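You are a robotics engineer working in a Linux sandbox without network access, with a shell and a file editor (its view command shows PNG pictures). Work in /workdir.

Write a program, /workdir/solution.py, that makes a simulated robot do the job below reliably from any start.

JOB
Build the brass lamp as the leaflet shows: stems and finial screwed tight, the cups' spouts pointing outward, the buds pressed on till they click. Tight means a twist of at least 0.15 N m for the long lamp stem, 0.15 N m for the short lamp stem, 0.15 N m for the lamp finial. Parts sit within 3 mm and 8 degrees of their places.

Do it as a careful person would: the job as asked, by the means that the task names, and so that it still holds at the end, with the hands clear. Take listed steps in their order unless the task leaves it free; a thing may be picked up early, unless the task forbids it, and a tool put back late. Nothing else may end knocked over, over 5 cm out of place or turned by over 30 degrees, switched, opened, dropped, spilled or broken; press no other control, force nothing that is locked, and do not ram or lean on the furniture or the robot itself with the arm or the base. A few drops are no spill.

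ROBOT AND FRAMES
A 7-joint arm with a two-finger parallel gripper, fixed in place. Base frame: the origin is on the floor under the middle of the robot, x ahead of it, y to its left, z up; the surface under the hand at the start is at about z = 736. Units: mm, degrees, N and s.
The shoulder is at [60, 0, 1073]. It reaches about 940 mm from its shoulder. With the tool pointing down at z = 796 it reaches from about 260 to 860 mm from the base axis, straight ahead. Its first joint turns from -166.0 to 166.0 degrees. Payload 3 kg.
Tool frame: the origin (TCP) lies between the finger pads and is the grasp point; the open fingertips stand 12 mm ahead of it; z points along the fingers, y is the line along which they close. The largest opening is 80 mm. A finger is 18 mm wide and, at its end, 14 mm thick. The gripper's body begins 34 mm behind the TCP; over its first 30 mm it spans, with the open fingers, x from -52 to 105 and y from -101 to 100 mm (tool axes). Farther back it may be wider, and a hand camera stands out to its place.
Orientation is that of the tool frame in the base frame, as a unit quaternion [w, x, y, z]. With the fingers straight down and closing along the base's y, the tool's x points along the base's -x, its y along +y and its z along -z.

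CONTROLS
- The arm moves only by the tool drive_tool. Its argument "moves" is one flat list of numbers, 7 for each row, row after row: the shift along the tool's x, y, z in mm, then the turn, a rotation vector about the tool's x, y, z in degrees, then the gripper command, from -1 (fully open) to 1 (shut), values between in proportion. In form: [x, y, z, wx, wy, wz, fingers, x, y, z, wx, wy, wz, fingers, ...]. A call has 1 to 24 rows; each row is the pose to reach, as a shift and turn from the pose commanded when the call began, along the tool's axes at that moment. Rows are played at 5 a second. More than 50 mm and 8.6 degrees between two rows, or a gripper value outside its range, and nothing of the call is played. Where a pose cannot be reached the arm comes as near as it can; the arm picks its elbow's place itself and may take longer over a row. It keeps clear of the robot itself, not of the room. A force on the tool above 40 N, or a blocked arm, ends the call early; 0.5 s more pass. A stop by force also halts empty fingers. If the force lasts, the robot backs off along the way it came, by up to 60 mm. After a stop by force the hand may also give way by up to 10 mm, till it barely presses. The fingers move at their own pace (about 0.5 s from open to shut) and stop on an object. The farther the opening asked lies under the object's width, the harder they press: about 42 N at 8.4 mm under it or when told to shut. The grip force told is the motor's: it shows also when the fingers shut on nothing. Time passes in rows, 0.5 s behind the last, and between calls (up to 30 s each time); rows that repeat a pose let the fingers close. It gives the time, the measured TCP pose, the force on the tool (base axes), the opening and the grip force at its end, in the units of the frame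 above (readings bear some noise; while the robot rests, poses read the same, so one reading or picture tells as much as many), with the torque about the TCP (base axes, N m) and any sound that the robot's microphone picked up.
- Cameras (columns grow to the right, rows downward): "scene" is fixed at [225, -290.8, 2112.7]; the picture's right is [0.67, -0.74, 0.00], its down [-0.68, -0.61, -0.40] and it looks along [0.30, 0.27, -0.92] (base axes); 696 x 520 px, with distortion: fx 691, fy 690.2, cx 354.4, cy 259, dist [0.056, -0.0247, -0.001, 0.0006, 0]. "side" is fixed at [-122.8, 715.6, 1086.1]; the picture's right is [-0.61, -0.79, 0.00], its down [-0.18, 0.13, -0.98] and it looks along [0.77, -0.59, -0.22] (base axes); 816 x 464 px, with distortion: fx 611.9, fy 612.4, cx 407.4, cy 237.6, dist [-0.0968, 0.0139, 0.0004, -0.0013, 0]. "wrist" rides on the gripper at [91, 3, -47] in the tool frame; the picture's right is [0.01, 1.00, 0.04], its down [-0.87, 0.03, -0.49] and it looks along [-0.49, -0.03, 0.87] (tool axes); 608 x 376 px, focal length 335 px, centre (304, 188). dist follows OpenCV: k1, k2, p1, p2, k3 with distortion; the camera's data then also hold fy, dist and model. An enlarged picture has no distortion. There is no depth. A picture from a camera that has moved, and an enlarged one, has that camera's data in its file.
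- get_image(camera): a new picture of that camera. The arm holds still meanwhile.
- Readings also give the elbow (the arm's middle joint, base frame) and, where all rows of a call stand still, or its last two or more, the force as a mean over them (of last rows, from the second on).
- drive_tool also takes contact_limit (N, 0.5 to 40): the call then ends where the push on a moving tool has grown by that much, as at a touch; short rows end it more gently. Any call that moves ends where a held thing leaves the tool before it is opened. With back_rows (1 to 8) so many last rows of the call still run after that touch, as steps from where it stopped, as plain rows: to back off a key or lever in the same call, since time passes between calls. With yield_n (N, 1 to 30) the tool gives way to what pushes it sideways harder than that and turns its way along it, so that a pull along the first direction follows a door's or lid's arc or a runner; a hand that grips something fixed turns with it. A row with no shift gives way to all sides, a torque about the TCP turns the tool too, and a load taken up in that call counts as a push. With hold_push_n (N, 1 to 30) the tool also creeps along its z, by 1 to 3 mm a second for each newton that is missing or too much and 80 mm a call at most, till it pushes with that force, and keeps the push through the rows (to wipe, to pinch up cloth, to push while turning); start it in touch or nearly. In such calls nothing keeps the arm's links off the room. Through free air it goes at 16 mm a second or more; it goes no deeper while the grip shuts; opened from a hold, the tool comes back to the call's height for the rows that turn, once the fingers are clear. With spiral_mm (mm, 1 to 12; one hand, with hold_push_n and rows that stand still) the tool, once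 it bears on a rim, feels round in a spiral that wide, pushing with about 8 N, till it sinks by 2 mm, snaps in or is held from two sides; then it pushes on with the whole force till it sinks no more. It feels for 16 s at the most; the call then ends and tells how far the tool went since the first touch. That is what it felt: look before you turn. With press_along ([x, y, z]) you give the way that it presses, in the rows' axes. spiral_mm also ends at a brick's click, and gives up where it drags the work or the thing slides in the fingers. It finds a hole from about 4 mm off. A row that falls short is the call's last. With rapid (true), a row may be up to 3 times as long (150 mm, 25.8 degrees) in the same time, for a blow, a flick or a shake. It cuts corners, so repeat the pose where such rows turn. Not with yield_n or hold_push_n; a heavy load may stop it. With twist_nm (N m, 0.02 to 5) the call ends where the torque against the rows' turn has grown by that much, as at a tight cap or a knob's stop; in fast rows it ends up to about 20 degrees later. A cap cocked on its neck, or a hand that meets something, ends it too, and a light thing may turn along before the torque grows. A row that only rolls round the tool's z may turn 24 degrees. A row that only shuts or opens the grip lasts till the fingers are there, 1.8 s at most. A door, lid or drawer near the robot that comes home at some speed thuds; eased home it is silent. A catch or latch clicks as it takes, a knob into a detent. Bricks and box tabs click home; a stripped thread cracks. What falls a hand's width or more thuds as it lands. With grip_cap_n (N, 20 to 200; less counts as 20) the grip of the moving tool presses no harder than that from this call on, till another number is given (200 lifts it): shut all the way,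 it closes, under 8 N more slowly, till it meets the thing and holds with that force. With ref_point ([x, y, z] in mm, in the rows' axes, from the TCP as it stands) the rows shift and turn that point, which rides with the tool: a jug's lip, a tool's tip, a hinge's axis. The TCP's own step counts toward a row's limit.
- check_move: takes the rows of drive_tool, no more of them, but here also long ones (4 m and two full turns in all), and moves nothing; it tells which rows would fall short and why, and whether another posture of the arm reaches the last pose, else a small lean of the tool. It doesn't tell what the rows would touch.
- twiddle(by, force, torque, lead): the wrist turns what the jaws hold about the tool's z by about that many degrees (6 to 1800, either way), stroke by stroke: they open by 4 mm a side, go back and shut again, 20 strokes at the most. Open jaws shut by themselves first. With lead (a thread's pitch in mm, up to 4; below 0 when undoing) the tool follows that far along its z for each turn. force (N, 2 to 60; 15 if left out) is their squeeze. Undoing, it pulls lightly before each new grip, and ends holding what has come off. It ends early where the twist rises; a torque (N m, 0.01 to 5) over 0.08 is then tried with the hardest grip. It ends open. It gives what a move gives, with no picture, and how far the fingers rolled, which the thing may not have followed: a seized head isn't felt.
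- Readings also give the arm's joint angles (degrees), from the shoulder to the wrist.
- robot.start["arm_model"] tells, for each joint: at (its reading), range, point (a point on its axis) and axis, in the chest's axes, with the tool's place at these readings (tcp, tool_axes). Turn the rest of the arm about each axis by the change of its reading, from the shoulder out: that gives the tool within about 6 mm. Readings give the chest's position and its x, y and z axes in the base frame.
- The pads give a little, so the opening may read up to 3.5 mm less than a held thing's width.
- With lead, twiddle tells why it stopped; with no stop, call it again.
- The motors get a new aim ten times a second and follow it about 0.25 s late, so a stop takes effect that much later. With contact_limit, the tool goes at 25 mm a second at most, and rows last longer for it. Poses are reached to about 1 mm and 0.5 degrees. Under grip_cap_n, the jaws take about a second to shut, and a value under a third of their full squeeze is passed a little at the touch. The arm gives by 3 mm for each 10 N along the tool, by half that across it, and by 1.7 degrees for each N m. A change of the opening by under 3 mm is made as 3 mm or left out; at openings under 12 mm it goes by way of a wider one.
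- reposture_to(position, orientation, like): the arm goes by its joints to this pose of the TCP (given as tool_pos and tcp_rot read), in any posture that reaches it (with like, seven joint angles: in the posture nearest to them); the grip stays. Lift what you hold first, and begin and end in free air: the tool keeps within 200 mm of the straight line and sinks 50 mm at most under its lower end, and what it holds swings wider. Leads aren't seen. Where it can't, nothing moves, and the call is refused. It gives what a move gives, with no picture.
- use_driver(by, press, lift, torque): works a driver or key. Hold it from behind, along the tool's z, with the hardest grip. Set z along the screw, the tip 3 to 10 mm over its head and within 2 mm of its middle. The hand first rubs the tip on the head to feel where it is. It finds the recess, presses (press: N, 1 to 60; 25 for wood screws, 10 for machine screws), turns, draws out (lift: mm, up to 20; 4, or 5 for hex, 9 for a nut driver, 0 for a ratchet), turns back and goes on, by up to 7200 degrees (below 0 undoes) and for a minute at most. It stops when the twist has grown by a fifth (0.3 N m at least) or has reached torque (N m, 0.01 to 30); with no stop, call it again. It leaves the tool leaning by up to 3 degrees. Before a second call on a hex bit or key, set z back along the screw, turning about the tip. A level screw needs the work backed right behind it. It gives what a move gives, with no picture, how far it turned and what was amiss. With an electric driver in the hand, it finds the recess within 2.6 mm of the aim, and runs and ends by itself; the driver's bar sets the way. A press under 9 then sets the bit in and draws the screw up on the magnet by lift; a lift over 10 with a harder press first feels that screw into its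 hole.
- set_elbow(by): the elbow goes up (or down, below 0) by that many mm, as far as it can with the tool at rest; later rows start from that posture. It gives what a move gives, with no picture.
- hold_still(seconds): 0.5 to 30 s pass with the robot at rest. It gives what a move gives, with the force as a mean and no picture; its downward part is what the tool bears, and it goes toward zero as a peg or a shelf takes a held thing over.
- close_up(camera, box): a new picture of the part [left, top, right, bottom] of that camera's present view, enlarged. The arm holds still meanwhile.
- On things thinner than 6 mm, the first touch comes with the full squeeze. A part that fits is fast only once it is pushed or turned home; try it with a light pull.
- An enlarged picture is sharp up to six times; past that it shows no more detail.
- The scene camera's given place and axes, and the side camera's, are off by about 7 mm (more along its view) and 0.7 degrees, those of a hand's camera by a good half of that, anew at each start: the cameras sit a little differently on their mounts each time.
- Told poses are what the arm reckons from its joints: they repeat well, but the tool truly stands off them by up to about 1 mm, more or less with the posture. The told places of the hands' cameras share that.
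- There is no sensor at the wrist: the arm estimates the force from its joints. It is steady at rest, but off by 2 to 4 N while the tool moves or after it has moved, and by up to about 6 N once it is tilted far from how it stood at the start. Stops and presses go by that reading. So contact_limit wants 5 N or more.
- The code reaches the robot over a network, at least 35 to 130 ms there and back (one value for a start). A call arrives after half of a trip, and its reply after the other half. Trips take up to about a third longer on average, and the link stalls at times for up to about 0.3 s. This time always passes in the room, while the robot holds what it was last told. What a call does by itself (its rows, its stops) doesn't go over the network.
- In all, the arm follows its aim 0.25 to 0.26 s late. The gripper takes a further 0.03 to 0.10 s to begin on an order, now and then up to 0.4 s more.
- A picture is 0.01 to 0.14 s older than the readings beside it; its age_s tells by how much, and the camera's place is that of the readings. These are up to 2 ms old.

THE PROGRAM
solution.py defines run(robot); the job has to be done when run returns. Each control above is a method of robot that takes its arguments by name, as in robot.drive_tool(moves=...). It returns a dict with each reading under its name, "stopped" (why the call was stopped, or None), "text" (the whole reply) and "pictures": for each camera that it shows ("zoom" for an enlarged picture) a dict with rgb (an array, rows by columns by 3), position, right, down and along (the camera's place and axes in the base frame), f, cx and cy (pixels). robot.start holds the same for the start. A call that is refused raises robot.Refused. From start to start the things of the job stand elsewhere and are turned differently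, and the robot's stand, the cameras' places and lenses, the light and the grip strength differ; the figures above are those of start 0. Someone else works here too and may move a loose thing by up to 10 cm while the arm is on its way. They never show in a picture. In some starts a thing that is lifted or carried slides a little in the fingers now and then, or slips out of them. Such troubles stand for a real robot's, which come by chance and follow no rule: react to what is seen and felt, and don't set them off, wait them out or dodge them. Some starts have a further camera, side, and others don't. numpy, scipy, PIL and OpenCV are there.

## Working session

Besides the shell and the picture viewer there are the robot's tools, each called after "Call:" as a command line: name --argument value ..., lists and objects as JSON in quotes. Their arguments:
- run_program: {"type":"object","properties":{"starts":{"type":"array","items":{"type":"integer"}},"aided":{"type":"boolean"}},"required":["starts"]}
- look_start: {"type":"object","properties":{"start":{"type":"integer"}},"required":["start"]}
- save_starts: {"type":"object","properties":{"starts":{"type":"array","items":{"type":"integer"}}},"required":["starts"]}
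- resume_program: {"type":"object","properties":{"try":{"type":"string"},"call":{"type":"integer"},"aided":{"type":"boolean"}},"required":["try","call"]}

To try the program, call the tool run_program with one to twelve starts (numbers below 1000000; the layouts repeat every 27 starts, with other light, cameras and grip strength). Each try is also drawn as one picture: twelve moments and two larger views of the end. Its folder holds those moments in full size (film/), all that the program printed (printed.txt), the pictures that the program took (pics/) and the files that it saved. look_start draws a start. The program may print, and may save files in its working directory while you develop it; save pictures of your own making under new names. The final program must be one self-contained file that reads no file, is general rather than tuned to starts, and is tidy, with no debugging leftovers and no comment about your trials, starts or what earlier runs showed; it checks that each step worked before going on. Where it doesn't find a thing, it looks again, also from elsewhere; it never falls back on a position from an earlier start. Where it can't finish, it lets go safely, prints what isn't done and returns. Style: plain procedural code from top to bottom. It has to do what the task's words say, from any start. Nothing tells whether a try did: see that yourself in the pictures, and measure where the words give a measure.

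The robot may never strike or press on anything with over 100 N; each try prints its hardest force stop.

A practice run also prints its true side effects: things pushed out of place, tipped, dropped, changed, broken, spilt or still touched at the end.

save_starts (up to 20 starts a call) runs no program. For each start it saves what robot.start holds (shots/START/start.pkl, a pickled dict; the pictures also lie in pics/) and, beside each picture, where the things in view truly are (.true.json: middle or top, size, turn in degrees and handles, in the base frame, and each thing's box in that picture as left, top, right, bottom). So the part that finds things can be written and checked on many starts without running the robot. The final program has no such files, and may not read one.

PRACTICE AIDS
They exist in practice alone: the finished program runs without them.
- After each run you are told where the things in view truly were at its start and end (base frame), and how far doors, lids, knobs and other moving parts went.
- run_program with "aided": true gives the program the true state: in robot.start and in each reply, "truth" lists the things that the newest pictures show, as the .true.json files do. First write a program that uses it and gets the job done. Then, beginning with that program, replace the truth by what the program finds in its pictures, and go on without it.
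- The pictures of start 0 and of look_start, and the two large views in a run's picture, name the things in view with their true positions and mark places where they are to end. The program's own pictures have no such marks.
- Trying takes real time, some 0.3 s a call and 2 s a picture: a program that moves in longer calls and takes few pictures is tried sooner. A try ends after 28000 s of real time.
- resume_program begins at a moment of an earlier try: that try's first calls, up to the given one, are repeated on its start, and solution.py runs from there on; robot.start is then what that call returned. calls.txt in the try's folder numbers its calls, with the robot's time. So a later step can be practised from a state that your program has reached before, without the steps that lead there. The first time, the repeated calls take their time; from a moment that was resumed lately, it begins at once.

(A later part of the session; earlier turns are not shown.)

```bash
cd /workdir && cat src/a_head.py src/b_arm.py
```

```text
"""Builds the brass lamp of the leaflet with one arm and its hand camera.

Lengths are in mm. A pose is a position and a rotation matrix in the base frame.
A part's own frame has its origin in the middle of its underside and z along its axis.
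"""
from contextlib import suppress
from functools import cache
from itertools import compress, product

import cv2
import numpy as np
from scipy.ndimage import distance_transform_edt
from scipy.sparse.csgraph import connected_components
from scipy.spatial.transform import Rotation

UP = np.array([0.0, 0.0, 1.0])
MAT_HEIGHT = 8
PIN_CIRCLE = 72.0

STEPS = ["dish", "long stem", "branch", "short stem"] + 5 * ["cup"] + 5 * ["bud"] + ["bowl", "finial"]
# How many turns each thread takes, and how far a turn draws a part down.
THREADS = {"long stem": 4, "short stem": 4, "finial": 6}
LEAD = 1.25
# By how many degrees the finial drags the bowl along as it comes tight.
BOWL_DRAG = 7
FLAT = ("dish", "branch", "bowl")
FASTENED = (*THREADS, "bud")
# Heights over the table: of each part's seat, and of the tip of the stud or pin that it goes on.
SEATS = {"dish": (40, 66), "long stem": (55, 66), "branch": (115, 146), "short stem": (135, 146),
         "cup": (125.8, 145.3), "bud": (136.8, 145.3), "bowl": (180, 207), "finial": (196, 207)}
# The turn after which a part looks the same again; the others are round.
PERIODS = {"branch": 72, "bowl": 72, "cup": 360}
# The tilts at which a part may rest, beside standing upright.
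LYING = {"long stem": (90,), "short stem": (92.6,), "finial": (91.2,), "bud": (90, 122), "cup": (90, 180)}
# How many attempts may pass without a part being mounted; a mishap counts as three.
PATIENCE = 36

# What is known of the robot and the table at present.
S = {}


# ---------------------------------------------------------------- geometry

def unit(v):
    return v / np.linalg.norm(v, axis=-1, keepdims=True)


def turn(axes, degrees):
    return Rotation.from_euler(axes, degrees, degrees=True).as_matrix()


def heading(v):
    return np.degrees(np.arctan2(v[..., 1], v[..., 0]))


def toward(degrees):
    return turn("z", degrees)[:, 0]


def wrap(degrees, period=360.0):
    return (degrees + period / 2) % period - period / 2


def apart(a, b):
    """The distance between points, as seen from above."""
    return np.linalg.norm((a - b)[..., :2], axis=-1)


def thinned(points, spacing):
    """Those of the points that keep a distance from all that were kept before them."""
    kept = []
    for point in points:
        if not kept or apart(np.array(kept), point).min() > spacing:
            kept.append(point)
    return kept


def angle_between(A, B):
    return np.degrees(Rotation.from_matrix(np.swapaxes(A, -1, -2) @ B).magnitude())


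def tilt_of(R):
    return np.degrees(np.arccos(np.clip(R[2, 2], -1, 1)))


def tipping(R, tilt):
    """The least turn that brings a frame's z to a tilt."""
    return Rotation.from_rotvec((tilt - tilt_of(R)) * toward(heading(R[:, 2]) + 90), degrees=True).as_matrix()


def hand_down(yaw, lean=0.0):
    """Fingers down and the camera side toward yaw; a positive lean raises the camera side."""
    return turn("ZXY", [yaw, 180, lean])


def between(start, end, share):
    spin = Rotation.from_matrix(start[1].T @ end[1]).as_rotvec()
    return start[0] + share * (end[0] - start[0]), start[1] @ Rotation.from_rotvec(share * spin).as_matrix()


def placed(points, p, R):
    """Points of a frame as they lie with that frame at one pose, or at each of many."""
    return points @ np.swapaxes(R, -1, -2) + p[..., None, :]


def box(xs, ys, zs):
    return np.array([[x, y, z] for z in zs for y in ys for x in xs], float)


def disc(radius):
    return cv2.getStructuringElement(cv2.MORPH_ELLIPSE, (2 * radius + 1, 2 * radius + 1))


def ring(radius, z, count=40, x=0.0):
    a = np.arange(count) * 2 * np.pi / count
    return np.column_stack([x + radius * np.cos(a), radius * np.sin(a), np.full(count, float(z))])


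def lathe(*profiles, count=40, x=0.0):
    """Convex pieces of a turned shape, each from a profile of (radius, height) pairs."""
    return [np.vstack([ring(r, z, count, x) for r, z in profile]) for profile in profiles]


def five_fold(pieces):
    return [piece @ turn("z", 72 * k).T for k in range(5) for piece in pieces]


def make_shapes():
    """The outer shape of each kind of part, as convex pieces."""
    socket = lathe([(13.9, 0), (13.9, 2.8), (10.9, 6)], [(10.9, 6), (10.9, 14.2), (8, 16.7)])
    a = np.radians(np.arange(-36, 37, 4))
    r = 37.8 + 2.9 * np.cos(5 * a) + 0.9 * np.cos(10 * a) - 0.2 * np.cos(15 * a)
    lip = np.vstack([np.column_stack([r * np.cos(a), r * np.sin(a), np.full(len(a), 8.7)]), ring(11, 0, 10)])
    spout = np.array([[x, side * y, z] for x, y in ((17, 8.1), (30.8, 1.1)) for side in (1, -1) for z in (11.2, 14)])
    arm = lathe([(6.6, 0), (6.6, 9.4)], [(11.4, 9.4), (11.4, 10.8)], [(2.9, 10.8), (2.9, 28.8), (1.6, 30.3)],
                count=24, x=PIN_CIRCLE)
    bends = [ring(2.9, x, 8)[:, ::-1] + z * UP for x, z in ((11, 3.6), (28.7, 3.6), (41.2, 9.8), (53, 3.6), (66, 3.6))]
    arm += [np.vstack(pair) for pair in zip(bends, bends[1:])]
    return {
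        "foot": lathe([(66.8, 2.5), (67.4, 5.7), (61, 7)], [(61, 7), (59, 13.5), (48, 18.5), (23, 26)],
                      [(23, 26), (16, 33)], [(16, 33.5), (18.5, 36.5), (8, 40)], [(3.7, 40), (3.7, 65), (2.7, 66)],
                      count=72),
        "dish": lathe([(11, 0), (44.45, 6)], [(11, 0), (11, 15)], count=64),
        "long stem": socket + lathe([(8.5, 17), (14.8, 22.3), (14.8, 35.8), (8, 47)], [(8, 47), (8, 51)],
                                    [(8, 51), (12.85, 55), (12.85, 60.2)], [(3.75, 60), (3.75, 90.1), (2.75, 91.1)]),
        "branch": lathe([(12.1, 0.3), (12.1, 20)]) + five_fold(arm),
        "short stem": socket + lathe([(7.8, 16.8), (11.8, 22.3), (11.8, 32.2), (7.8, 36.8)],
                                     [(7.8, 36.8), (11.95, 41.7), (11.95, 45.2)], [(3.8, 45), (3.8, 71), (2.8, 72)]),
        "cup": lathe([(12, 0), (19.93, 6.8), (19.93, 14.4)]) + [spout],
        "bud": lathe([(6.75, 0), (7.4, 12.8), (2, 21.1)]),
        "bowl": five_fold([lip]) + lathe([(11, 0), (11, 16)]),
        "finial": socket + lathe([(7.9, 16.1), (13.3, 22.1), (13.3, 30.7), (5, 39.2)],
                                 [(5, 39.2), (6.9, 43.1), (0.8, 55.4)]),
    }


SHAPES = make_shapes()


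def moved(part, p, R):
    """A part that is given in a frame, as it lies with that frame at a pose."""
    return dict(part, p=p + R @ part["p"], R=R @ part["R"])


def on_lamp(place):
    return moved(place, S["lamp"]["p"], S["lamp"]["R"])


def in_hand():
    return moved(S["held"], S["p"], S["R"])


def pieces_of(part):
    return [placed(piece, part["p"], part["R"]) for piece in SHAPES[part["kind"]]]


def points_of(part):
    return np.vstack(pieces_of(part))


def middle_of(part):
    return part["p"] + part["R"][:, 2] * np.vstack(SHAPES[part["kind"]])[:, 2].max() / 2


# ---------------------------------------------------------------- the arm's model

def learn_arm(start):
    model = start["arm_model"]
    arm = {key: np.array(model[key], float) for key in ("at", "range", "point", "axis", "tcp")}
    arm["axis"] = unit(arm["axis"])
    arm["tool"] = Rotation.from_matrix(np.array(model["tool_axes"]).T).as_matrix()
    arm["chest"] = np.array(start["chest position"], float)
    S["arm"] = arm
    S["shoulder"] = arm["chest"] + arm["point"][0]


def bearing(p):
    return heading(p[..., :2] - S["shoulder"][:2])


def reach_of(p):
    return apart(p, S["shoulder"])


def table_point(azimuth, reach):
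    return np.append(S["shoulder"][:2], S["table"]) + reach * toward(azimuth)


def forward(q):
    """Tool poses, joint places and joint axes for rows of joint angles."""
    arm = S["arm"]
    R = np.tile(np.eye(3), (len(q), 1, 1))
    t = np.tile(arm["chest"], (len(q), 1))
    places, axes = [], []
    for j in range(7):
        places.append(R @ arm["point"][j] + t)
        axes.append(R @ arm["axis"][j])
        R = R @ Rotation.from_rotvec(np.outer(q[:, j] - arm["at"][j], arm["axis"][j]), degrees=True).as_matrix()
        t = places[-1] - R @ arm["point"][j]
    return R @ arm["tcp"] + t, R @ arm["tool"], np.stack(places, 1), np.stack(axes, 1)


def inverse(P, R, near=None):
    """Elbow-up joint angles for tool poses, and whether each is reached with the joints off their stops."""
    P, R = np.reshape(P, (-1, 3)), np.reshape(R, (-1, 3, 3))
    low = np.maximum(S["arm"]["range"][:, 0] + [8, 8, 8, 27, 8, 8, 16], [-360, -360, -25, -360, -100, -360, -360])
    high = np.minimum(S["arm"]["range"][:, 1] - [8, 8, 8, 10, 8, 8, 16], [360, 360, 25, 360, 100, 360, 360])
    q = np.tile([0.0, 30, 0, 100, 0, 45, 0], (len(P), 1))
    q[:, 0] = heading(P - 207 * R[:, :, 2] - S["shoulder"])
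    yaw = np.degrees(np.arctan2(R[:, 1, 0] + R[:, 0, 1], R[:, 0, 0] - R[:, 1, 1]))
    middle = (low[6] + high[6]) / 2
    q[:, 6] = middle + wrap(q[:, 0] - yaw + 180 - middle)
    if near is not None:
        q[:] = near
    for _ in range(40):
        q = np.clip(q, low, high)
        p, r, places, axes = forward(q)
        error = np.hstack([(P - p) / 300, Rotation.from_matrix(R @ r.transpose(0, 2, 1)).as_rotvec()])
        if np.abs(error).max() < 2e-4:
            break
        Jt = np.concatenate([np.cross(axes, p[:, None] - places) / 300, axes], 2)
        step = (Jt @ np.linalg.solve(Jt.transpose(0, 2, 1) @ Jt + 2e-3 * np.eye(6), error[..., None]))[..., 0]
        q = q + np.degrees(step) / np.maximum(1, np.abs(step).max(1, keepdims=True) / 0.3)
    return np.clip(q, low, high), np.linalg.norm(error, axis=1) < 2e-3


def finger_blocks(opening, shut_to=None):
    """The fingers in the tool frame, with the room they sweep as they shut to a width."""
    h = opening / 2
    inner = h if shut_to is None else shut_to / 2
    one = [box((-9, 9), (inner, h + 14), (12, -7)),
           np.vstack([box((-9, 9), (inner + 7, h + 14), (-5,)), box((-11, 11), (inner + 12, h + 26), (-20,))]),
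           box((-11, 11), (inner + 12, h + 26), (-20, -34))]
    return one + [block * [1, -1, 1] for block in one]


def skin(blocks, spacing):
    """Points all over the faces of some eight-cornered blocks."""
    points = []
    for block in blocks:
        corners = block.reshape(2, 2, 2, 3)
        shares = [np.linspace(0, 1, int(np.linalg.norm(np.diff(corners, axis=k), axis=-1).max() / spacing) + 2)
                  for k in range(3)]
        grid = np.einsum("ai,bj,ck,abcd->ijkd", *[np.array([1 - s, s]) for s in shares], corners)
        outside = np.ones(grid.shape[:3], bool)
        outside[1:-1, 1:-1, 1:-1] = False
        points.append(grid[outside])
    return np.vstack(points)


# The gripper's body, its plug, the camera and the camera's bracket, in the tool frame.
HAND = skin([np.vstack([box((-22, 22), (-102, 102), (-34,)), box((-32, 32), (-102, 102), (-98,))]),
             box((-53, -29), (-22, 22), (-45, -81)),
             np.array([[x, y, z] for y in (-14, 17) for x, z in ((75, -64), (98, -47), (89, -82), (112, -67))], float),
             np.vstack([box((30,), (-10, 13), (-90, -105)), box((80,), (-10, 13), (-66, -80))])], 10)


def wrist_points(q):
    """Points on the underside of the wrist and the forearm, for rows of joint angles."""
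    p, R, places, axes = forward(q)
    centres = [p - back * R[:, :, 2] for back in (145, 200, 245)]
    centres += [places[:, 5] - back * axes[:, 4] + aside * axes[:, 5]
                for back, aside in ((0, 0), (0, 80), (90, 20), (90, 70), (180, 0), (180, 45), (270, 0))]
    ball = np.vstack([ring(52, 0, 12), ring(44, -30, 12), ring(24, -52, 7), [[0, 0, -57]]])
    return (np.stack(centres, 1)[:, :, None] + ball).reshape(len(q), -1, 3)


# ---------------------------------------------------------------- the map of heights over the table

CELL = 1.5
GRID = 1400
WALL = 255
CROWN = 112
PEG_TOP = 19
LEEWAY = 175


def cells(points):
    return (points[..., :2] - S["shoulder"][:2]) / CELL + GRID / 2


def at_cells(grid, points):
    index = np.clip(cells(points) + 0.5, 0, GRID - 1).astype(np.int32)
    return grid[index[..., 1], index[..., 0]]


def cell_places(mask):
    flat = (np.argwhere(mask)[:, ::-1] - GRID / 2) * CELL + S["shoulder"][:2]
    return np.column_stack([flat, np.full(len(flat), S["table"])])


def blank():
    return np.zeros((GRID, GRID), np.uint8)


def distance_to(mask):
    return CELL * cv2.distanceTransform((mask == 0).astype(np.uint8), cv2.DIST_L2, 5)


def stamped(pieces):
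    """A map that holds, under each convex piece, the height of its top."""
    heights = blank()
    for piece in sorted(pieces, key=lambda piece: piece[:, 2].max()):
        top = int(np.clip(np.ceil(piece[:, 2].max() - S["table"]), 1, WALL))
        cv2.fillConvexPoly(heights, cv2.convexHull(np.round(cells(piece)).astype(np.int32)), top)
    return heights


def draw_map(without=None, finished=False):
    """Maps what the hand has to keep off. The lamp's crown has a layer of its own, as there is room beneath it."""
    pieces = [piece for part in S["parts"] if part is not without for piece in pieces_of(part)]
    crown = []
    if S["lamp"] and S["lamp"] is not without:
        lamp = pieces_of(S["lamp"])
        if finished:
            lamp += [S["lamp"]["p"] + piece for piece in lathe([(45, 55)], [(15, 0), (15, 207)], [(104, 158)])]
        for piece in lamp:
            (crown if piece[:, 2].min() > S["table"] + CROWN else pieces).append(piece)
    pegs = np.minimum(cv2.dilate(S["pegs"], disc(1)), S["floor"]) * PEG_TOP
    S["map"] = {0: (np.maximum.reduce([S["floor"], pegs, S["leaflets"], stamped(pieces)]), stamped(crown))}


def headroom(points, gap, beneath=False):
    """How far each set of points stays above everything that lies within `gap` beside them."""
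    if gap not in S["map"]:
        S["map"][gap] = [cv2.dilate(layer, disc(round(gap / CELL))) for layer in S["map"][0]]
    low, crown = S["map"][gap]
    z = points[..., 2] - S["table"]
    top = np.maximum(at_cells(low, points), at_cells(crown, points) * ((z > CROWN - gap) | (not beneath)))
    return np.where(top == WALL, -1, z - top).min(-1)


def set_bounds(mats):
    """Maps how far each place lies beyond where hand and wrist may go. Walls may stand just past the mats and parts."""
    table = np.vstack([mats, S["shoulder"] + ring(150, 0)])
    things = np.vstack([table] + [part["p"] for part in S["parts"]])
    S["beyond"] = np.maximum(distance_to(stamped([things])) - 130, distance_to(stamped([table])) - S["leeway"])


def strays(points):
    return at_cells(S["beyond"], points).max(-1)


def hand_fits(P, R, fingers, gap=1.5, beneath=False):
    """Whether fingers and hand have room at tool poses."""
    body = placed(HAND, P, R)
    return ((headroom(placed(fingers, P, R), gap, beneath) > 0.8) & (headroom(body, 2 * gap + 4.5, beneath) > 4.5)
            & (strays(body) < 0))


def arm_fits(P, R):
    """Joint angles for tool poses, and whether the arm gets there with its wrist clear."""
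    q, reached = inverse(P, R)
    wrist = wrist_points(q)
    return q, reached & (headroom(wrist, 21) > 10) & (strays(wrist) < 0)


# ---------------------------------------------------------------- moving

def note(reply):
    """Keeps the readings of a reply."""
    w, x, y, z = reply["tcp_rot"]
    S["p"] = np.array(reply["tool_pos"], float)
    S["R"] = Rotation.from_quat([x, y, z, w]).as_matrix()
    S["aim"] = (S["p"], S["R"])
    S["q"] = np.array(reply["joint angles"], float)
    S["opening"] = reply["opening"]
    S["heard"] += str(reply.get("heard") or "")
    return reply


def play(poses, rest=0, **options):
    """Drives through the poses and stands still for `rest` more rows.

    Rows count from the commanded pose, which isn't told: S["aim"] follows it, corrected by the readings.
    """
    poses = list(poses) + [poses[-1]] * rest
    fingers = np.clip(1 - S["jaws"] / 40, -1, 1)
    for first in range(0, len(poses), 24):
        p0, R0 = S["aim"]
        rows = []
        for p, R in poses[first:first + 24]:
            rows += [*(R0.T @ (p - p0)), *Rotation.from_matrix(R0.T @ R).as_rotvec(degrees=True), fingers]
        reply = note(S["robot"].drive_tool(moves=[float(v) for v in rows], **options))
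        if S["held"] and S["opening"] < 8:
            raise RuntimeError(f"the {S['held']['kind']} left the fingers")
        if reply["stopped"] and not options:
            raise RuntimeError(f"a move was cut short: {reply['stopped']}")
        if reply["stopped"] or "hold_push_n" in options:
            break
        miss = max(np.linalg.norm(S["p"] - p), 2 * angle_between(S["R"], R))
        if miss > 14:
            raise RuntimeError("the arm fell short of a pose")
        if miss < 4:
            S["aim"] = between((p, R), (S["p"], S["R"]), 0.35 if np.linalg.norm(p - p0) > 2 else 0)
    return reply


def rows_between(start, end, step=40.0):
    count = int(max(np.linalg.norm(end[0] - start[0]) / step, angle_between(start[1], end[1]) / 7.5)) + 1
    return [between(start, end, (k + 1) / count) for k in range(count)]


def line(p, R=None, step=40.0, rest=0, **options):
    """Moves the tool straight to a pose, by at most `step` a row."""
    return play(rows_between(S["aim"], (p, S["aim"][1] if R is None else R), step), rest, **options)


def feel_to(p, R=None, step=5.0):
    """Moves straight and slowly, and tells whether a touch ended the move."""
    return bool(line(p, R, step, contact_limit=7)["stopped"])


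def set_jaws(opening):
    S["jaws"] = opening
    play([S["aim"]], rest=1)


def route(p, R, z, straight):
    """Rows that go up to a height, across and down to a pose; None if that way isn't free.

    The hand turns as the joints would turn it, and goes across on their arc or else straight.
    """
    p0, R0 = S["aim"]
    first = inverse(np.append(p0[:2], max(p0[2], z)), R0, S["q"])[0]
    last = inverse(np.append(p[:2], max(p[2], z)), R)[0]
    q = np.linspace(first[0], last[0], 800)
    P, Q, places = forward(q)[:3]
    shortcut = straight * (np.linspace(places[0, 5], places[-1, 5], len(q)) - places[:, 5])
    P += shortcut
    steps = np.maximum(np.linalg.norm(np.diff(P, axis=0), axis=1) / 45, angle_between(Q[:-1], Q[1:]) / 7.5)
    rows = np.append(0, np.cumsum(steps))
    stops = np.searchsorted(rows, np.linspace(0, rows[-1], 2 * int(rows[-1]) + 3))
    body = [HAND, skin(finger_blocks(max(S["jaws"], S["opening"])), 10)]
    if S["held"]:
        body.append(points_of(S["held"])[::3])
    body, wrist = placed(np.vstack(body), P[stops], Q[stops]), wrist_points(q[stops]) + shortcut[stops, None]
    astray = np.maximum(strays(body), strays(wrist))
    if headroom(body, 21).min() < 18 or headroom(wrist, 21).min() < 20 or astray.max() > max(astray[0], 0) + 12:
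        return None
    across = [(P[i], Q[i]) for i in stops[::2]]
    return rows_between((p0, R0), across[0]) + across + across[-1:] + rows_between(across[-1], (p, R))


def rest_pose(reach=350):
    """A pose high over the table, clear of everything."""
    middle = S["bearings"].mean()
    return table_point(middle, reach) + 340 * UP, hand_down(middle + 180)


def wound_up():
    return abs(S["q"][2]) > 70 or abs(S["q"][4]) > 140 or np.abs(S["arm"]["range"].T - S["q"]).min() < 1.5


def unwind():
    """Brings the arm back into its usual posture if it has swung over or run onto a joint's stop."""
    if wound_up():
        #D log("NOTE unwind", S["q"].round())
        note(S["robot"].set_elbow(by=300))
    if not wound_up():
        return
    with suppress(RuntimeError):
        line(np.append(S["p"][:2], S["table"] + 340))
    for reach in (600, 350, 490):
        p, R = rest_pose(reach)
        quaternion, q = np.roll(Rotation.from_matrix(R).as_quat(), 1), inverse(p, R)[0][0]
        with suppress(S["robot"].Refused):
            note(S["robot"].reposture_to(position=p.tolist(), orientation=quaternion.tolist(), like=q.tolist()))
            return


def way_to(p, R):
    """The rows of the lowest free way to a pose, or None."""
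    unwind()
    ways = (route(p, R, S["table"] + height, straight)
            for straight, height in product((False, True), (0, 80, 130, 190, 250, 300, 340)))
    return next(filter(None, ways), None)


def travel(p, R):
    """Goes to a pose, and keeps the elbow up."""
    poses = way_to(p, R)
    if not poses:
        raise RuntimeError("the hand finds no free way")
    play(poses)
    if abs(np.prod(np.sin(np.radians(S["q"][1:3])))) > 0.14:
        note(S["robot"].set_elbow(by=300))
        line(p, R)
```

```bash
cd /workdir && cat src/e_plan.py
```

```text
# ---------------------------------------------------------------- planning

# On an upright part: the height of the fingertips, and the part's width between the pads.
UPRIGHT_GRIPS = {"dish": (7, 22), "long stem": (50, 25.7), "branch": (10, 24.2), "short stem": (29.5, 23.9),
                 "cup": (3, 39.9), "bud": (5.5, 14.8), "bowl": (8.5, 22), "finial": (15, 26.6)}
# On a lying part: places along its axis, the best first, each with the width there.
LYING_GRIPS = {"long stem": ((29, 29.6), (57.6, 25.7)), "short stem": ((27, 23.6), (43, 23.9)),
               "finial": ((26.4, 26.6),), "bud": ((11.5, 14.8),)}
# How crooked a part may be let go of and still rock upright.
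CROOKED = {"long stem": 13, "short stem": 16, "finial": 18, "bud": 21, "cup": 100, "dish": 30, "branch": 30, "bowl": 30}
# How far behind a grasp the hand waits, and how far from the lamp's axis a part is out of its way.
BACK = 110
LAMP_ROOM = 190
STANCES = np.array([hand_down(0, lean) for lean in range(-37, 55)])


def grip_pose(origin, frame, yaw, lean):
    """The tool pose with the pads over a frame's origin and the fingertips' lowest edge level with it."""
    a = np.radians(lean)
    anchor = np.array([-9 * np.sin(2 * a), 0, 12])
    R = frame @ hand_down(yaw, lean)
    return origin + frame[:, 2] * (9 - abs(anchor[0])) * abs(np.sin(a)) - R @ anchor, R


def upright_grasps(part):
    """Grasps from above. `regrasps` tells how often the part has to be set down before it can be mounted."""
    kind, grasps = part["kind"], []
    height, width = UPRIGHT_GRIPS[kind]
    frame = part["R"] if kind == "cup" else part["R"] @ turn("z", -heading(part["R"][:, 0]))
    for yaw, lean, higher in product(range(0, 360, 12), (0, 20, -20, 30, -30, 44), (0, 3, 6.5)):
        if (higher and kind in ("dish", "bowl")) or (kind == "branch" and not 0 <= lean <= 30):
            continue
        if kind == "cup" and abs(wrap(yaw, 180)) > 36:
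            continue
        p, R = grip_pose(part["p"] + (height + higher) * frame[:, 2], frame, yaw, lean)
        ready = 0 <= lean <= 30 * (kind in FLAT) and tilt_of(frame) < 6 and (higher < 6 or kind == "cup")
        if ready and kind == "cup":
            ready = len(S["built"]) < STEPS.index("cup") or bool(mountings(moved(part, -R.T @ p, R.T)))
        if kind != "bud" or higher < 6:
            grasps.append({"p": p, "R": R, "width": width, "regrasps": int(not ready),
                           "cost": abs(lean) / 2 + 6 * higher + (kind == "cup") * abs(wrap(yaw, 180)) / 2})
    return grasps


def standing_lean(held):
    """The hand's lean at which a held part's axis points up."""
    return np.degrees(np.arctan2(held["R"][0, 2], -held["R"][2, 2]))


def standing_stances(held):
    """The hand's turns that best stand a held part on the bare table, each with how crooked that leaves it."""
    ups = STANCES[:, 2]
    crooked = np.degrees(np.arccos(np.clip(ups @ held["R"][:, 2], -1, 1)))
    lowest = np.minimum((HAND @ ups.T).min(0) - 6.5, (np.vstack(finger_blocks(20)) @ ups.T).min(0) - 1.2)
    allowed = (crooked < CROOKED[held["kind"]]) & (lowest > (points_of(held) @ ups.T).min(0))
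    return [(STANCES[k], crooked[k]) for k in np.argsort(crooked) if allowed[k]][:3:2]


def lying_stances(held):
    """The hand's turns that lay a held part down: level, or else as it was taken."""
    R = held["taken"][1]
    return [tipping(R @ held["R"], 90) @ R, R] if 6 < abs(tilt_of(R @ held["R"]) - 90) < 50 else [R]


def turning_grasps(cup):
    """Grasps across a cup that leans, stands on edge or lies upside down, for a turn of the hand to right it."""
    centre, grasps = cup["p"] + 10.6 * cup["R"][:, 2], []
    for yaw, lean, depth in product(range(0, 360, 12), (0, 20, -20, 32, -32, -28, 43, 48), (11, 8, 5, 2.5, 1.5, 0.5)):
        p, R = grip_pose(centre - depth * UP, np.eye(3), yaw, lean)
        spoutward, _, askew = np.abs(R[:, 1] @ cup["R"])
        if spoutward < 0.7 and askew < min(0.5, depth / 20):
            stands = standing_stances(moved(cup, -R.T @ p, R.T))
            grasps.append({"p": p, "R": R, "width": 41, "regrasps": 1 if stands else 2,
                           "cost": (2 * stands[0][1] if stands else 200) + 100 * askew + 100 / depth})
    return grasps


@cache
def slanting_pinch(kind, yaw):
    """Where pads that are turned by `yaw` from square meet a lying part most nearly face to face.

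    Gives that point (x along the part), the room that the part needs there, and how far off the pads' middles it bears.
    """
    side = np.vstack([np.linspace(piece[:-40:40], piece[40::40], 12).reshape(-1, 3) for piece in SHAPES[kind]])
    edge = np.vstack([side, side * [-1, 1, 1]])[:, [2, 0, 1]] @ turn("z", yaw)
    balance = LYING_GRIPS[kind][0][0] * np.cos(np.radians(yaw))
    pinches = []
    for shift in range(-12, 13):
        x, y = np.abs(edge[:, 0] - balance - shift), edge[:, 1]
        touching = [np.argmax(np.where(x < 11, sign * y - 0.15 * x, -np.inf)) for sign in (1, -1)]
        middle = y[touching].mean()
        pinches.append((x[touching].max() + abs(shift) / 5, shift, middle, 2 * np.abs(y[x < 18] - middle).max()))
    flaw, shift, middle, width = min(pinches)
    return turn("z", yaw) @ [balance + shift, middle, 0], np.ceil(width), flaw


def lying_grasps(part):
    """Grasps of a lying part. With the fingers leaning toward its base, one turn of the hand stands it up."""
    kind, axis, grasps = part["kind"], part["R"][:, 2], []
    level = turn("ZY", [heading(axis) + 180, 90 - tilt_of(part["R"])])
    stances = [(0, lean) for lean in (48, 43, 30, 15, 0, -15, -28)]
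    stances += [(180, lean) for lean in (-32, -28, -24, -15, 0, 15, 30, 44)]
    for rank, (along, width) in enumerate(LYING_GRIPS[kind]):
        depths = (5.5, 4, 2.5) if kind == "bud" else (9, 6, 3.5, 2)
        for (yaw, lean), roll, depth in product(stances, (0, 10, -10, 18, -18), depths):
            frame = level @ turn("x", roll)
            p, R = grip_pose(part["p"] + along * axis - depth * frame[:, 2], frame, yaw, lean)
            stands = standing_stances(moved(part, -R.T @ p, R.T)) if depth > 3 else []
            grasps.append({"p": p, "R": R, "width": width, "regrasps": 1 if stands else 2,
                           "cost": (stands[0][1] if stands else abs(lean) / 2) + abs(roll) + 100 / depth + 40 * rank})
    for yaw, lean, roll in product(range(10, 360, 10), (0, 20, -20, 32, 44), (0, 12, -12)):
        point, width, flaw = slanting_pinch(kind, yaw)
        if width < 66 and flaw < 8:
            frame = turn("ZX", [heading(axis) + yaw, roll])
            p, R = grip_pose(part["p"] - level @ point - 5.5 * frame[:, 2], frame, 0, lean)
            grasps.append({"p": p, "R": R, "width": width, "regrasps": 2,
                           "cost": 50 + abs(lean) / 2 + 2 * abs(roll) + abs(wrap(yaw, 180)) / 4 + 5 * flaw})
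    return grasps


def grasps_of(part):
    tilt = tilt_of(part["R"])
    if part["kind"] == "cup" and tilt > 6:
        return turning_grasps(part) + upright_grasps(part)
    return lying_grasps(part) if tilt > 50 and part["kind"] in LYING_GRIPS else upright_grasps(part)


def way_out(p, R):
    """Where the tool waits before it takes a part at a pose, and where it carries it to first."""
    return p + 15 * UP - BACK * R[..., 2]


def rated(options):
    """Those of the tool poses where hand and arm have room, the cheapest first, each with its jaws' opening."""
    fitting = []
    for width in {option["width"] for option in options}:
        left = [option for option in options if option["width"] == width]
        for spare, gap, cost in ((12, 6, 0), (12, 3, 10), (7, 3, 20), (7, 1.5, 45)):
            if left:
                P, R = (np.array([option[key] for option in left]) for key in ("p", "R"))
                fits = hand_fits(P, R, skin(finger_blocks(width + spare, width), 4), gap, beneath=True)
                fitting += [dict(option, jaws=width + spare, cost=option["cost"] + cost)
                            for option in compress(left, fits)]
                left = list(compress(left, ~fits))
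    if not fitting:
        return []
    P, R = (np.array([option[key] for option in fitting]) for key in ("p", "R"))
    q, fits = arm_fits(P, R)
    fits &= arm_fits(way_out(P, R), R)[1]
    for share in (0.2, 0.4, 0.6, 0.8, 1):
        fits &= hand_fits(P + share * (way_out(P, R) - P), R, skin(finger_blocks(30), 10), 3, beneath=share < 1)
    costs = np.maximum(np.abs(q[:, 6] + 45) - 100, 0) / 3 + np.abs(q[:, 4]) / 8 + np.maximum(20 - q[:, 5], 0)
    costs += angle_between(R, S["R"]) / 15
    for failed in S["failed"]:
        costs += 70 * ((np.linalg.norm(P - failed["p"], axis=1) < 15) & (angle_between(R, failed["R"]) < 30))
    fitting = [dict(option, cost=option["cost"] + cost) for option, cost in zip(fitting, costs)]
    return sorted(compress(fitting, fits), key=lambda option: option["cost"])


def best_grasp(part, most_regrasps=2, like=None):
    """The best grasp that the present map allows, or None. One that is turned like a former plan is preferred."""
    grasps = grasps_of(part)
    for grasp in grasps:
        grasp["cost"] += 100 * grasp["regrasps"] - 40 * bool(like and angle_between(like["R"], grasp["R"]) < 8)
    found = []
    for regrasps in range(most_regrasps + 1):
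        if not found or found[0]["cost"] > 100 * regrasps:
            found += rated([grasp for grasp in grasps if grasp["regrasps"] == regrasps])[:1]
    return min(found, key=lambda grasp: grasp["cost"], default=None)


def plan_grasp(part, finished=False, like=None):
    draw_map(part, finished)
    return best_grasp(part, like=like)


def free_spots(radius):
    """Level places on or near the mats with room for a part of this radius, the best first."""
    spots = np.array([table_point(azimuth, reach) for reach in range(370, 720, 15)
                      for azimuth in bearing(S["lamp"]["p"]) + np.arange(-70, 70, 1.5)])
    room = at_cells(distance_to(S["map"][0][0] > S["floor"]), spots) - radius
    level = at_cells(distance_to(cv2.morphologyEx(S["floor"], cv2.MORPH_GRADIENT, disc(1))), spots)
    off_lamp, off_mats = apart(spots, S["lamp"]["p"]), at_cells(S["off mats"], spots)
    costs = (np.abs(reach_of(spots) - 520) / 5 + apart(spots, S["p"]) / 20
             - np.minimum(room, 100) - np.minimum(level, 50) - np.minimum(off_lamp, 240) / 2)
    allowed = (room > 20) & (level > min(radius + 8, 50))
    allowed &= (off_lamp > 200) & (off_mats < np.where(off_lamp < 330, 130, 50))
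    for failed in S["failed"]:
        costs += 100 * (apart(spots, failed["p"]) < 80) * ("spot" in failed)
    spots[:, 2] += at_cells(S["floor"], spots)
    return thinned(spots[allowed][np.argsort(costs[allowed])], 50)[:14]


def plan_set_down():
    """A tool pose that leaves the held part, upright if possible, where it can be taken again to better effect.

    The hand avoids the turns in which it has left this part before. With no room anywhere, the part goes back.
    """
    held = S["held"]
    draw_map(finished=True)
    stances = [(R, 0, 0, 4 * min(crooked, 20 + crooked / 10)) for R, crooked in standing_stances(held)]
    stances += [(R, drop, 1, 300 + 20 * drop + 200 * rank)
                for rank, R in enumerate(lying_stances(held)) for drop in (0, 3, 8)]
    options = []
    for stance, drop, regrasps, cost in stances:
        part = moved(held, np.zeros(3), stance)
        base = np.append((middle_of(part) if regrasps else part["p"])[:2], points_of(part)[:, 2].min() - drop)
        spots = free_spots(apart(points_of(part), base).max())
        for spin in turn("z", np.arange(0, 360, 20)[:, None]):
            repeats = sum(angle_between(R, spin @ stance) < 50 for R in held.get("left", []))
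            options += [{"p": spot - spin @ base, "R": spin @ stance, "width": S["opening"] + 2, "spot": spot,
                         "regrasps": regrasps, "cost": cost + 60 * repeats + 3 * rank}
                        for rank, spot in enumerate(spots)]
    p, R = held["taken"]
    part = moved(held, p, R)
    best = {"p": p, "R": R, "spot": np.append(middle_of(part)[:2], points_of(part)[:, 2].min()),
            "jaws": S["opening"] + 9, "cost": np.inf}
    for option in rated(options)[:60]:
        if best["cost"] > option["cost"] + 100 * option["regrasps"] + 75:
            grasp = best_grasp(as_left(option), option["regrasps"])
            option["cost"] += grasp["cost"] if grasp else 1000
            best = min(best, option, key=lambda option: option["cost"])
    return best


def as_left(option):
    """The held part as it will rest once it is set down."""
    part = moved(S["held"], option["p"], option["R"])
    tilt = tilt_of(part["R"])
    if tilt < CROOKED[part["kind"]] + 5 or part["kind"] in FLAT:
        return dict(part, p=np.append(part["p"][:2], option["spot"][2]), R=tipping(part["R"], 0) @ part["R"])
    middle = middle_of(part)
    part["R"] = tipping(part["R"], min(LYING[part["kind"]], key=lambda rest: abs(rest - tilt))) @ part["R"]
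    part["p"] += middle - middle_of(part)
    part["p"][2] += option["spot"][2] - points_of(part)[:, 2].min()
    return part


def free_places(kind):
    """Where a part of this kind may still go, in the lamp's frame.

    The bowl's corners lie between the arms, once the finial has dragged it along.
    """
    seat = SEATS[kind][0] * UP
    if kind not in ("cup", "bud"):
        return [{"kind": kind, "p": seat, "R": turn("z", (36 + BOWL_DRAG) * (kind == "bowl"))}]
    places = [{"kind": kind, "p": seat + PIN_CIRCLE * toward(72 * k), "R": turn("z", 72 * k)} for k in range(5)]
    return [place for place in places if not any(np.allclose(place["p"], part["p"]) for part in S["built"])]


def mount_pose(place, held):
    """The tool pose that has a held part at its place on the lamp."""
    target = on_lamp(place)
    R = hand_down(0, standing_lean(held) if held["kind"] in FLAT else 0)
    R = turn("z", heading(target["R"][:, 0]) - heading(R @ held["R"][:, 0])) @ R
    return target["p"] - R @ held["p"], R


def mountings(held):
    """The places, each turned as it may be, to which the arm can bring a held part, the easiest first.

    At the branch's arms the camera has to be on the outside, away from the stem.
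    """
    kind, options = held["kind"], []
    for place, spin in product(free_places(kind), range(0, 360, PERIODS.get(kind, 12))):
        spun = dict(place, R=turn("z", spin) @ place["R"])
        p, R = mount_pose(spun, held)
        inward = abs(wrap(heading(R[:, 0]) - heading(on_lamp(place)["R"][:, 0]))) * (kind in ("cup", "bud"))
        if inward < 42:
            options.append((spun, p, R, inward))
    if not options:
        return []
    places, P, R, inward = zip(*options)
    q, reached = arm_fits(P, R)
    return [places[k] for k in np.argsort(np.abs(q[:, 6]) / 4 + np.maximum(80 - q[:, 3], 0) + inward) if reached[k]]


def plan_lamp_move():
    """A place for the lamp on the bare table, in easy reach and far from the loose parts, and the lift on its way."""
    draw_map(S["lamp"])
    p = S["lamp"]["p"]
    spots = np.array([table_point(azimuth, reach) for reach in range(450, 665, 10)
                      for azimuth in bearing(p) + np.arange(-25, 25, 0.7)])
    spots = spots[(headroom(spots[:, None], 75) == 0) & (at_cells(S["off mats"], spots) < 130)]
    if not len(spots):
        raise RuntimeError("there is no other place for the lamp")
    lifts = 18 - headroom(np.linspace(p, spots, 20, axis=1), 75)
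    room = np.min([apart(spots, middle_of(part)) for part in S["parts"]], 0, initial=LAMP_ROOM)
    best = np.argmin(apart(spots, p) + 2 * lifts - 4 * room)
    return spots[best], lifts[best]


def due_parts():
    kind = STEPS[len(S["built"])]
    due = [part for part in S["parts"] if part["kind"] == kind]
    if not due:
        raise RuntimeError(f"no {kind} is to be found")
    return due


def choose_part():
    """The part to take next and its grasp, or None.

    While the lamp is still low, the parts that it would shut in come first.
    If no part of the kind that is due can be taken, one of its neighbours has to make room.
    """
    due = due_parts()
    if due[0]["kind"] == "long stem":
        for part in sorted(S["parts"], key=lambda part: apart(middle_of(part), S["lamp"]["p"])):
            if part is not due[0] and "taken" not in part and apart(middle_of(part), S["lamp"]["p"]) < 260:
                now, later = plan_grasp(part), plan_grasp(part, finished=True)
                if now and (not later or later["cost"] > now["cost"] + 60):
                    return part, now
    plans = [(part, grasp) for part in due if (grasp := plan_grasp(part))]
    if plans:
        return min(plans, key=lambda plan: plan[1]["cost"])
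    for part in sorted(S["parts"], key=lambda part: apart(points_of(part), middle_of(due[0])).min()):
        if apart(points_of(part), middle_of(due[0])).min() < 100 and (grasp := plan_grasp(part)):
            return part, grasp
    return None
```

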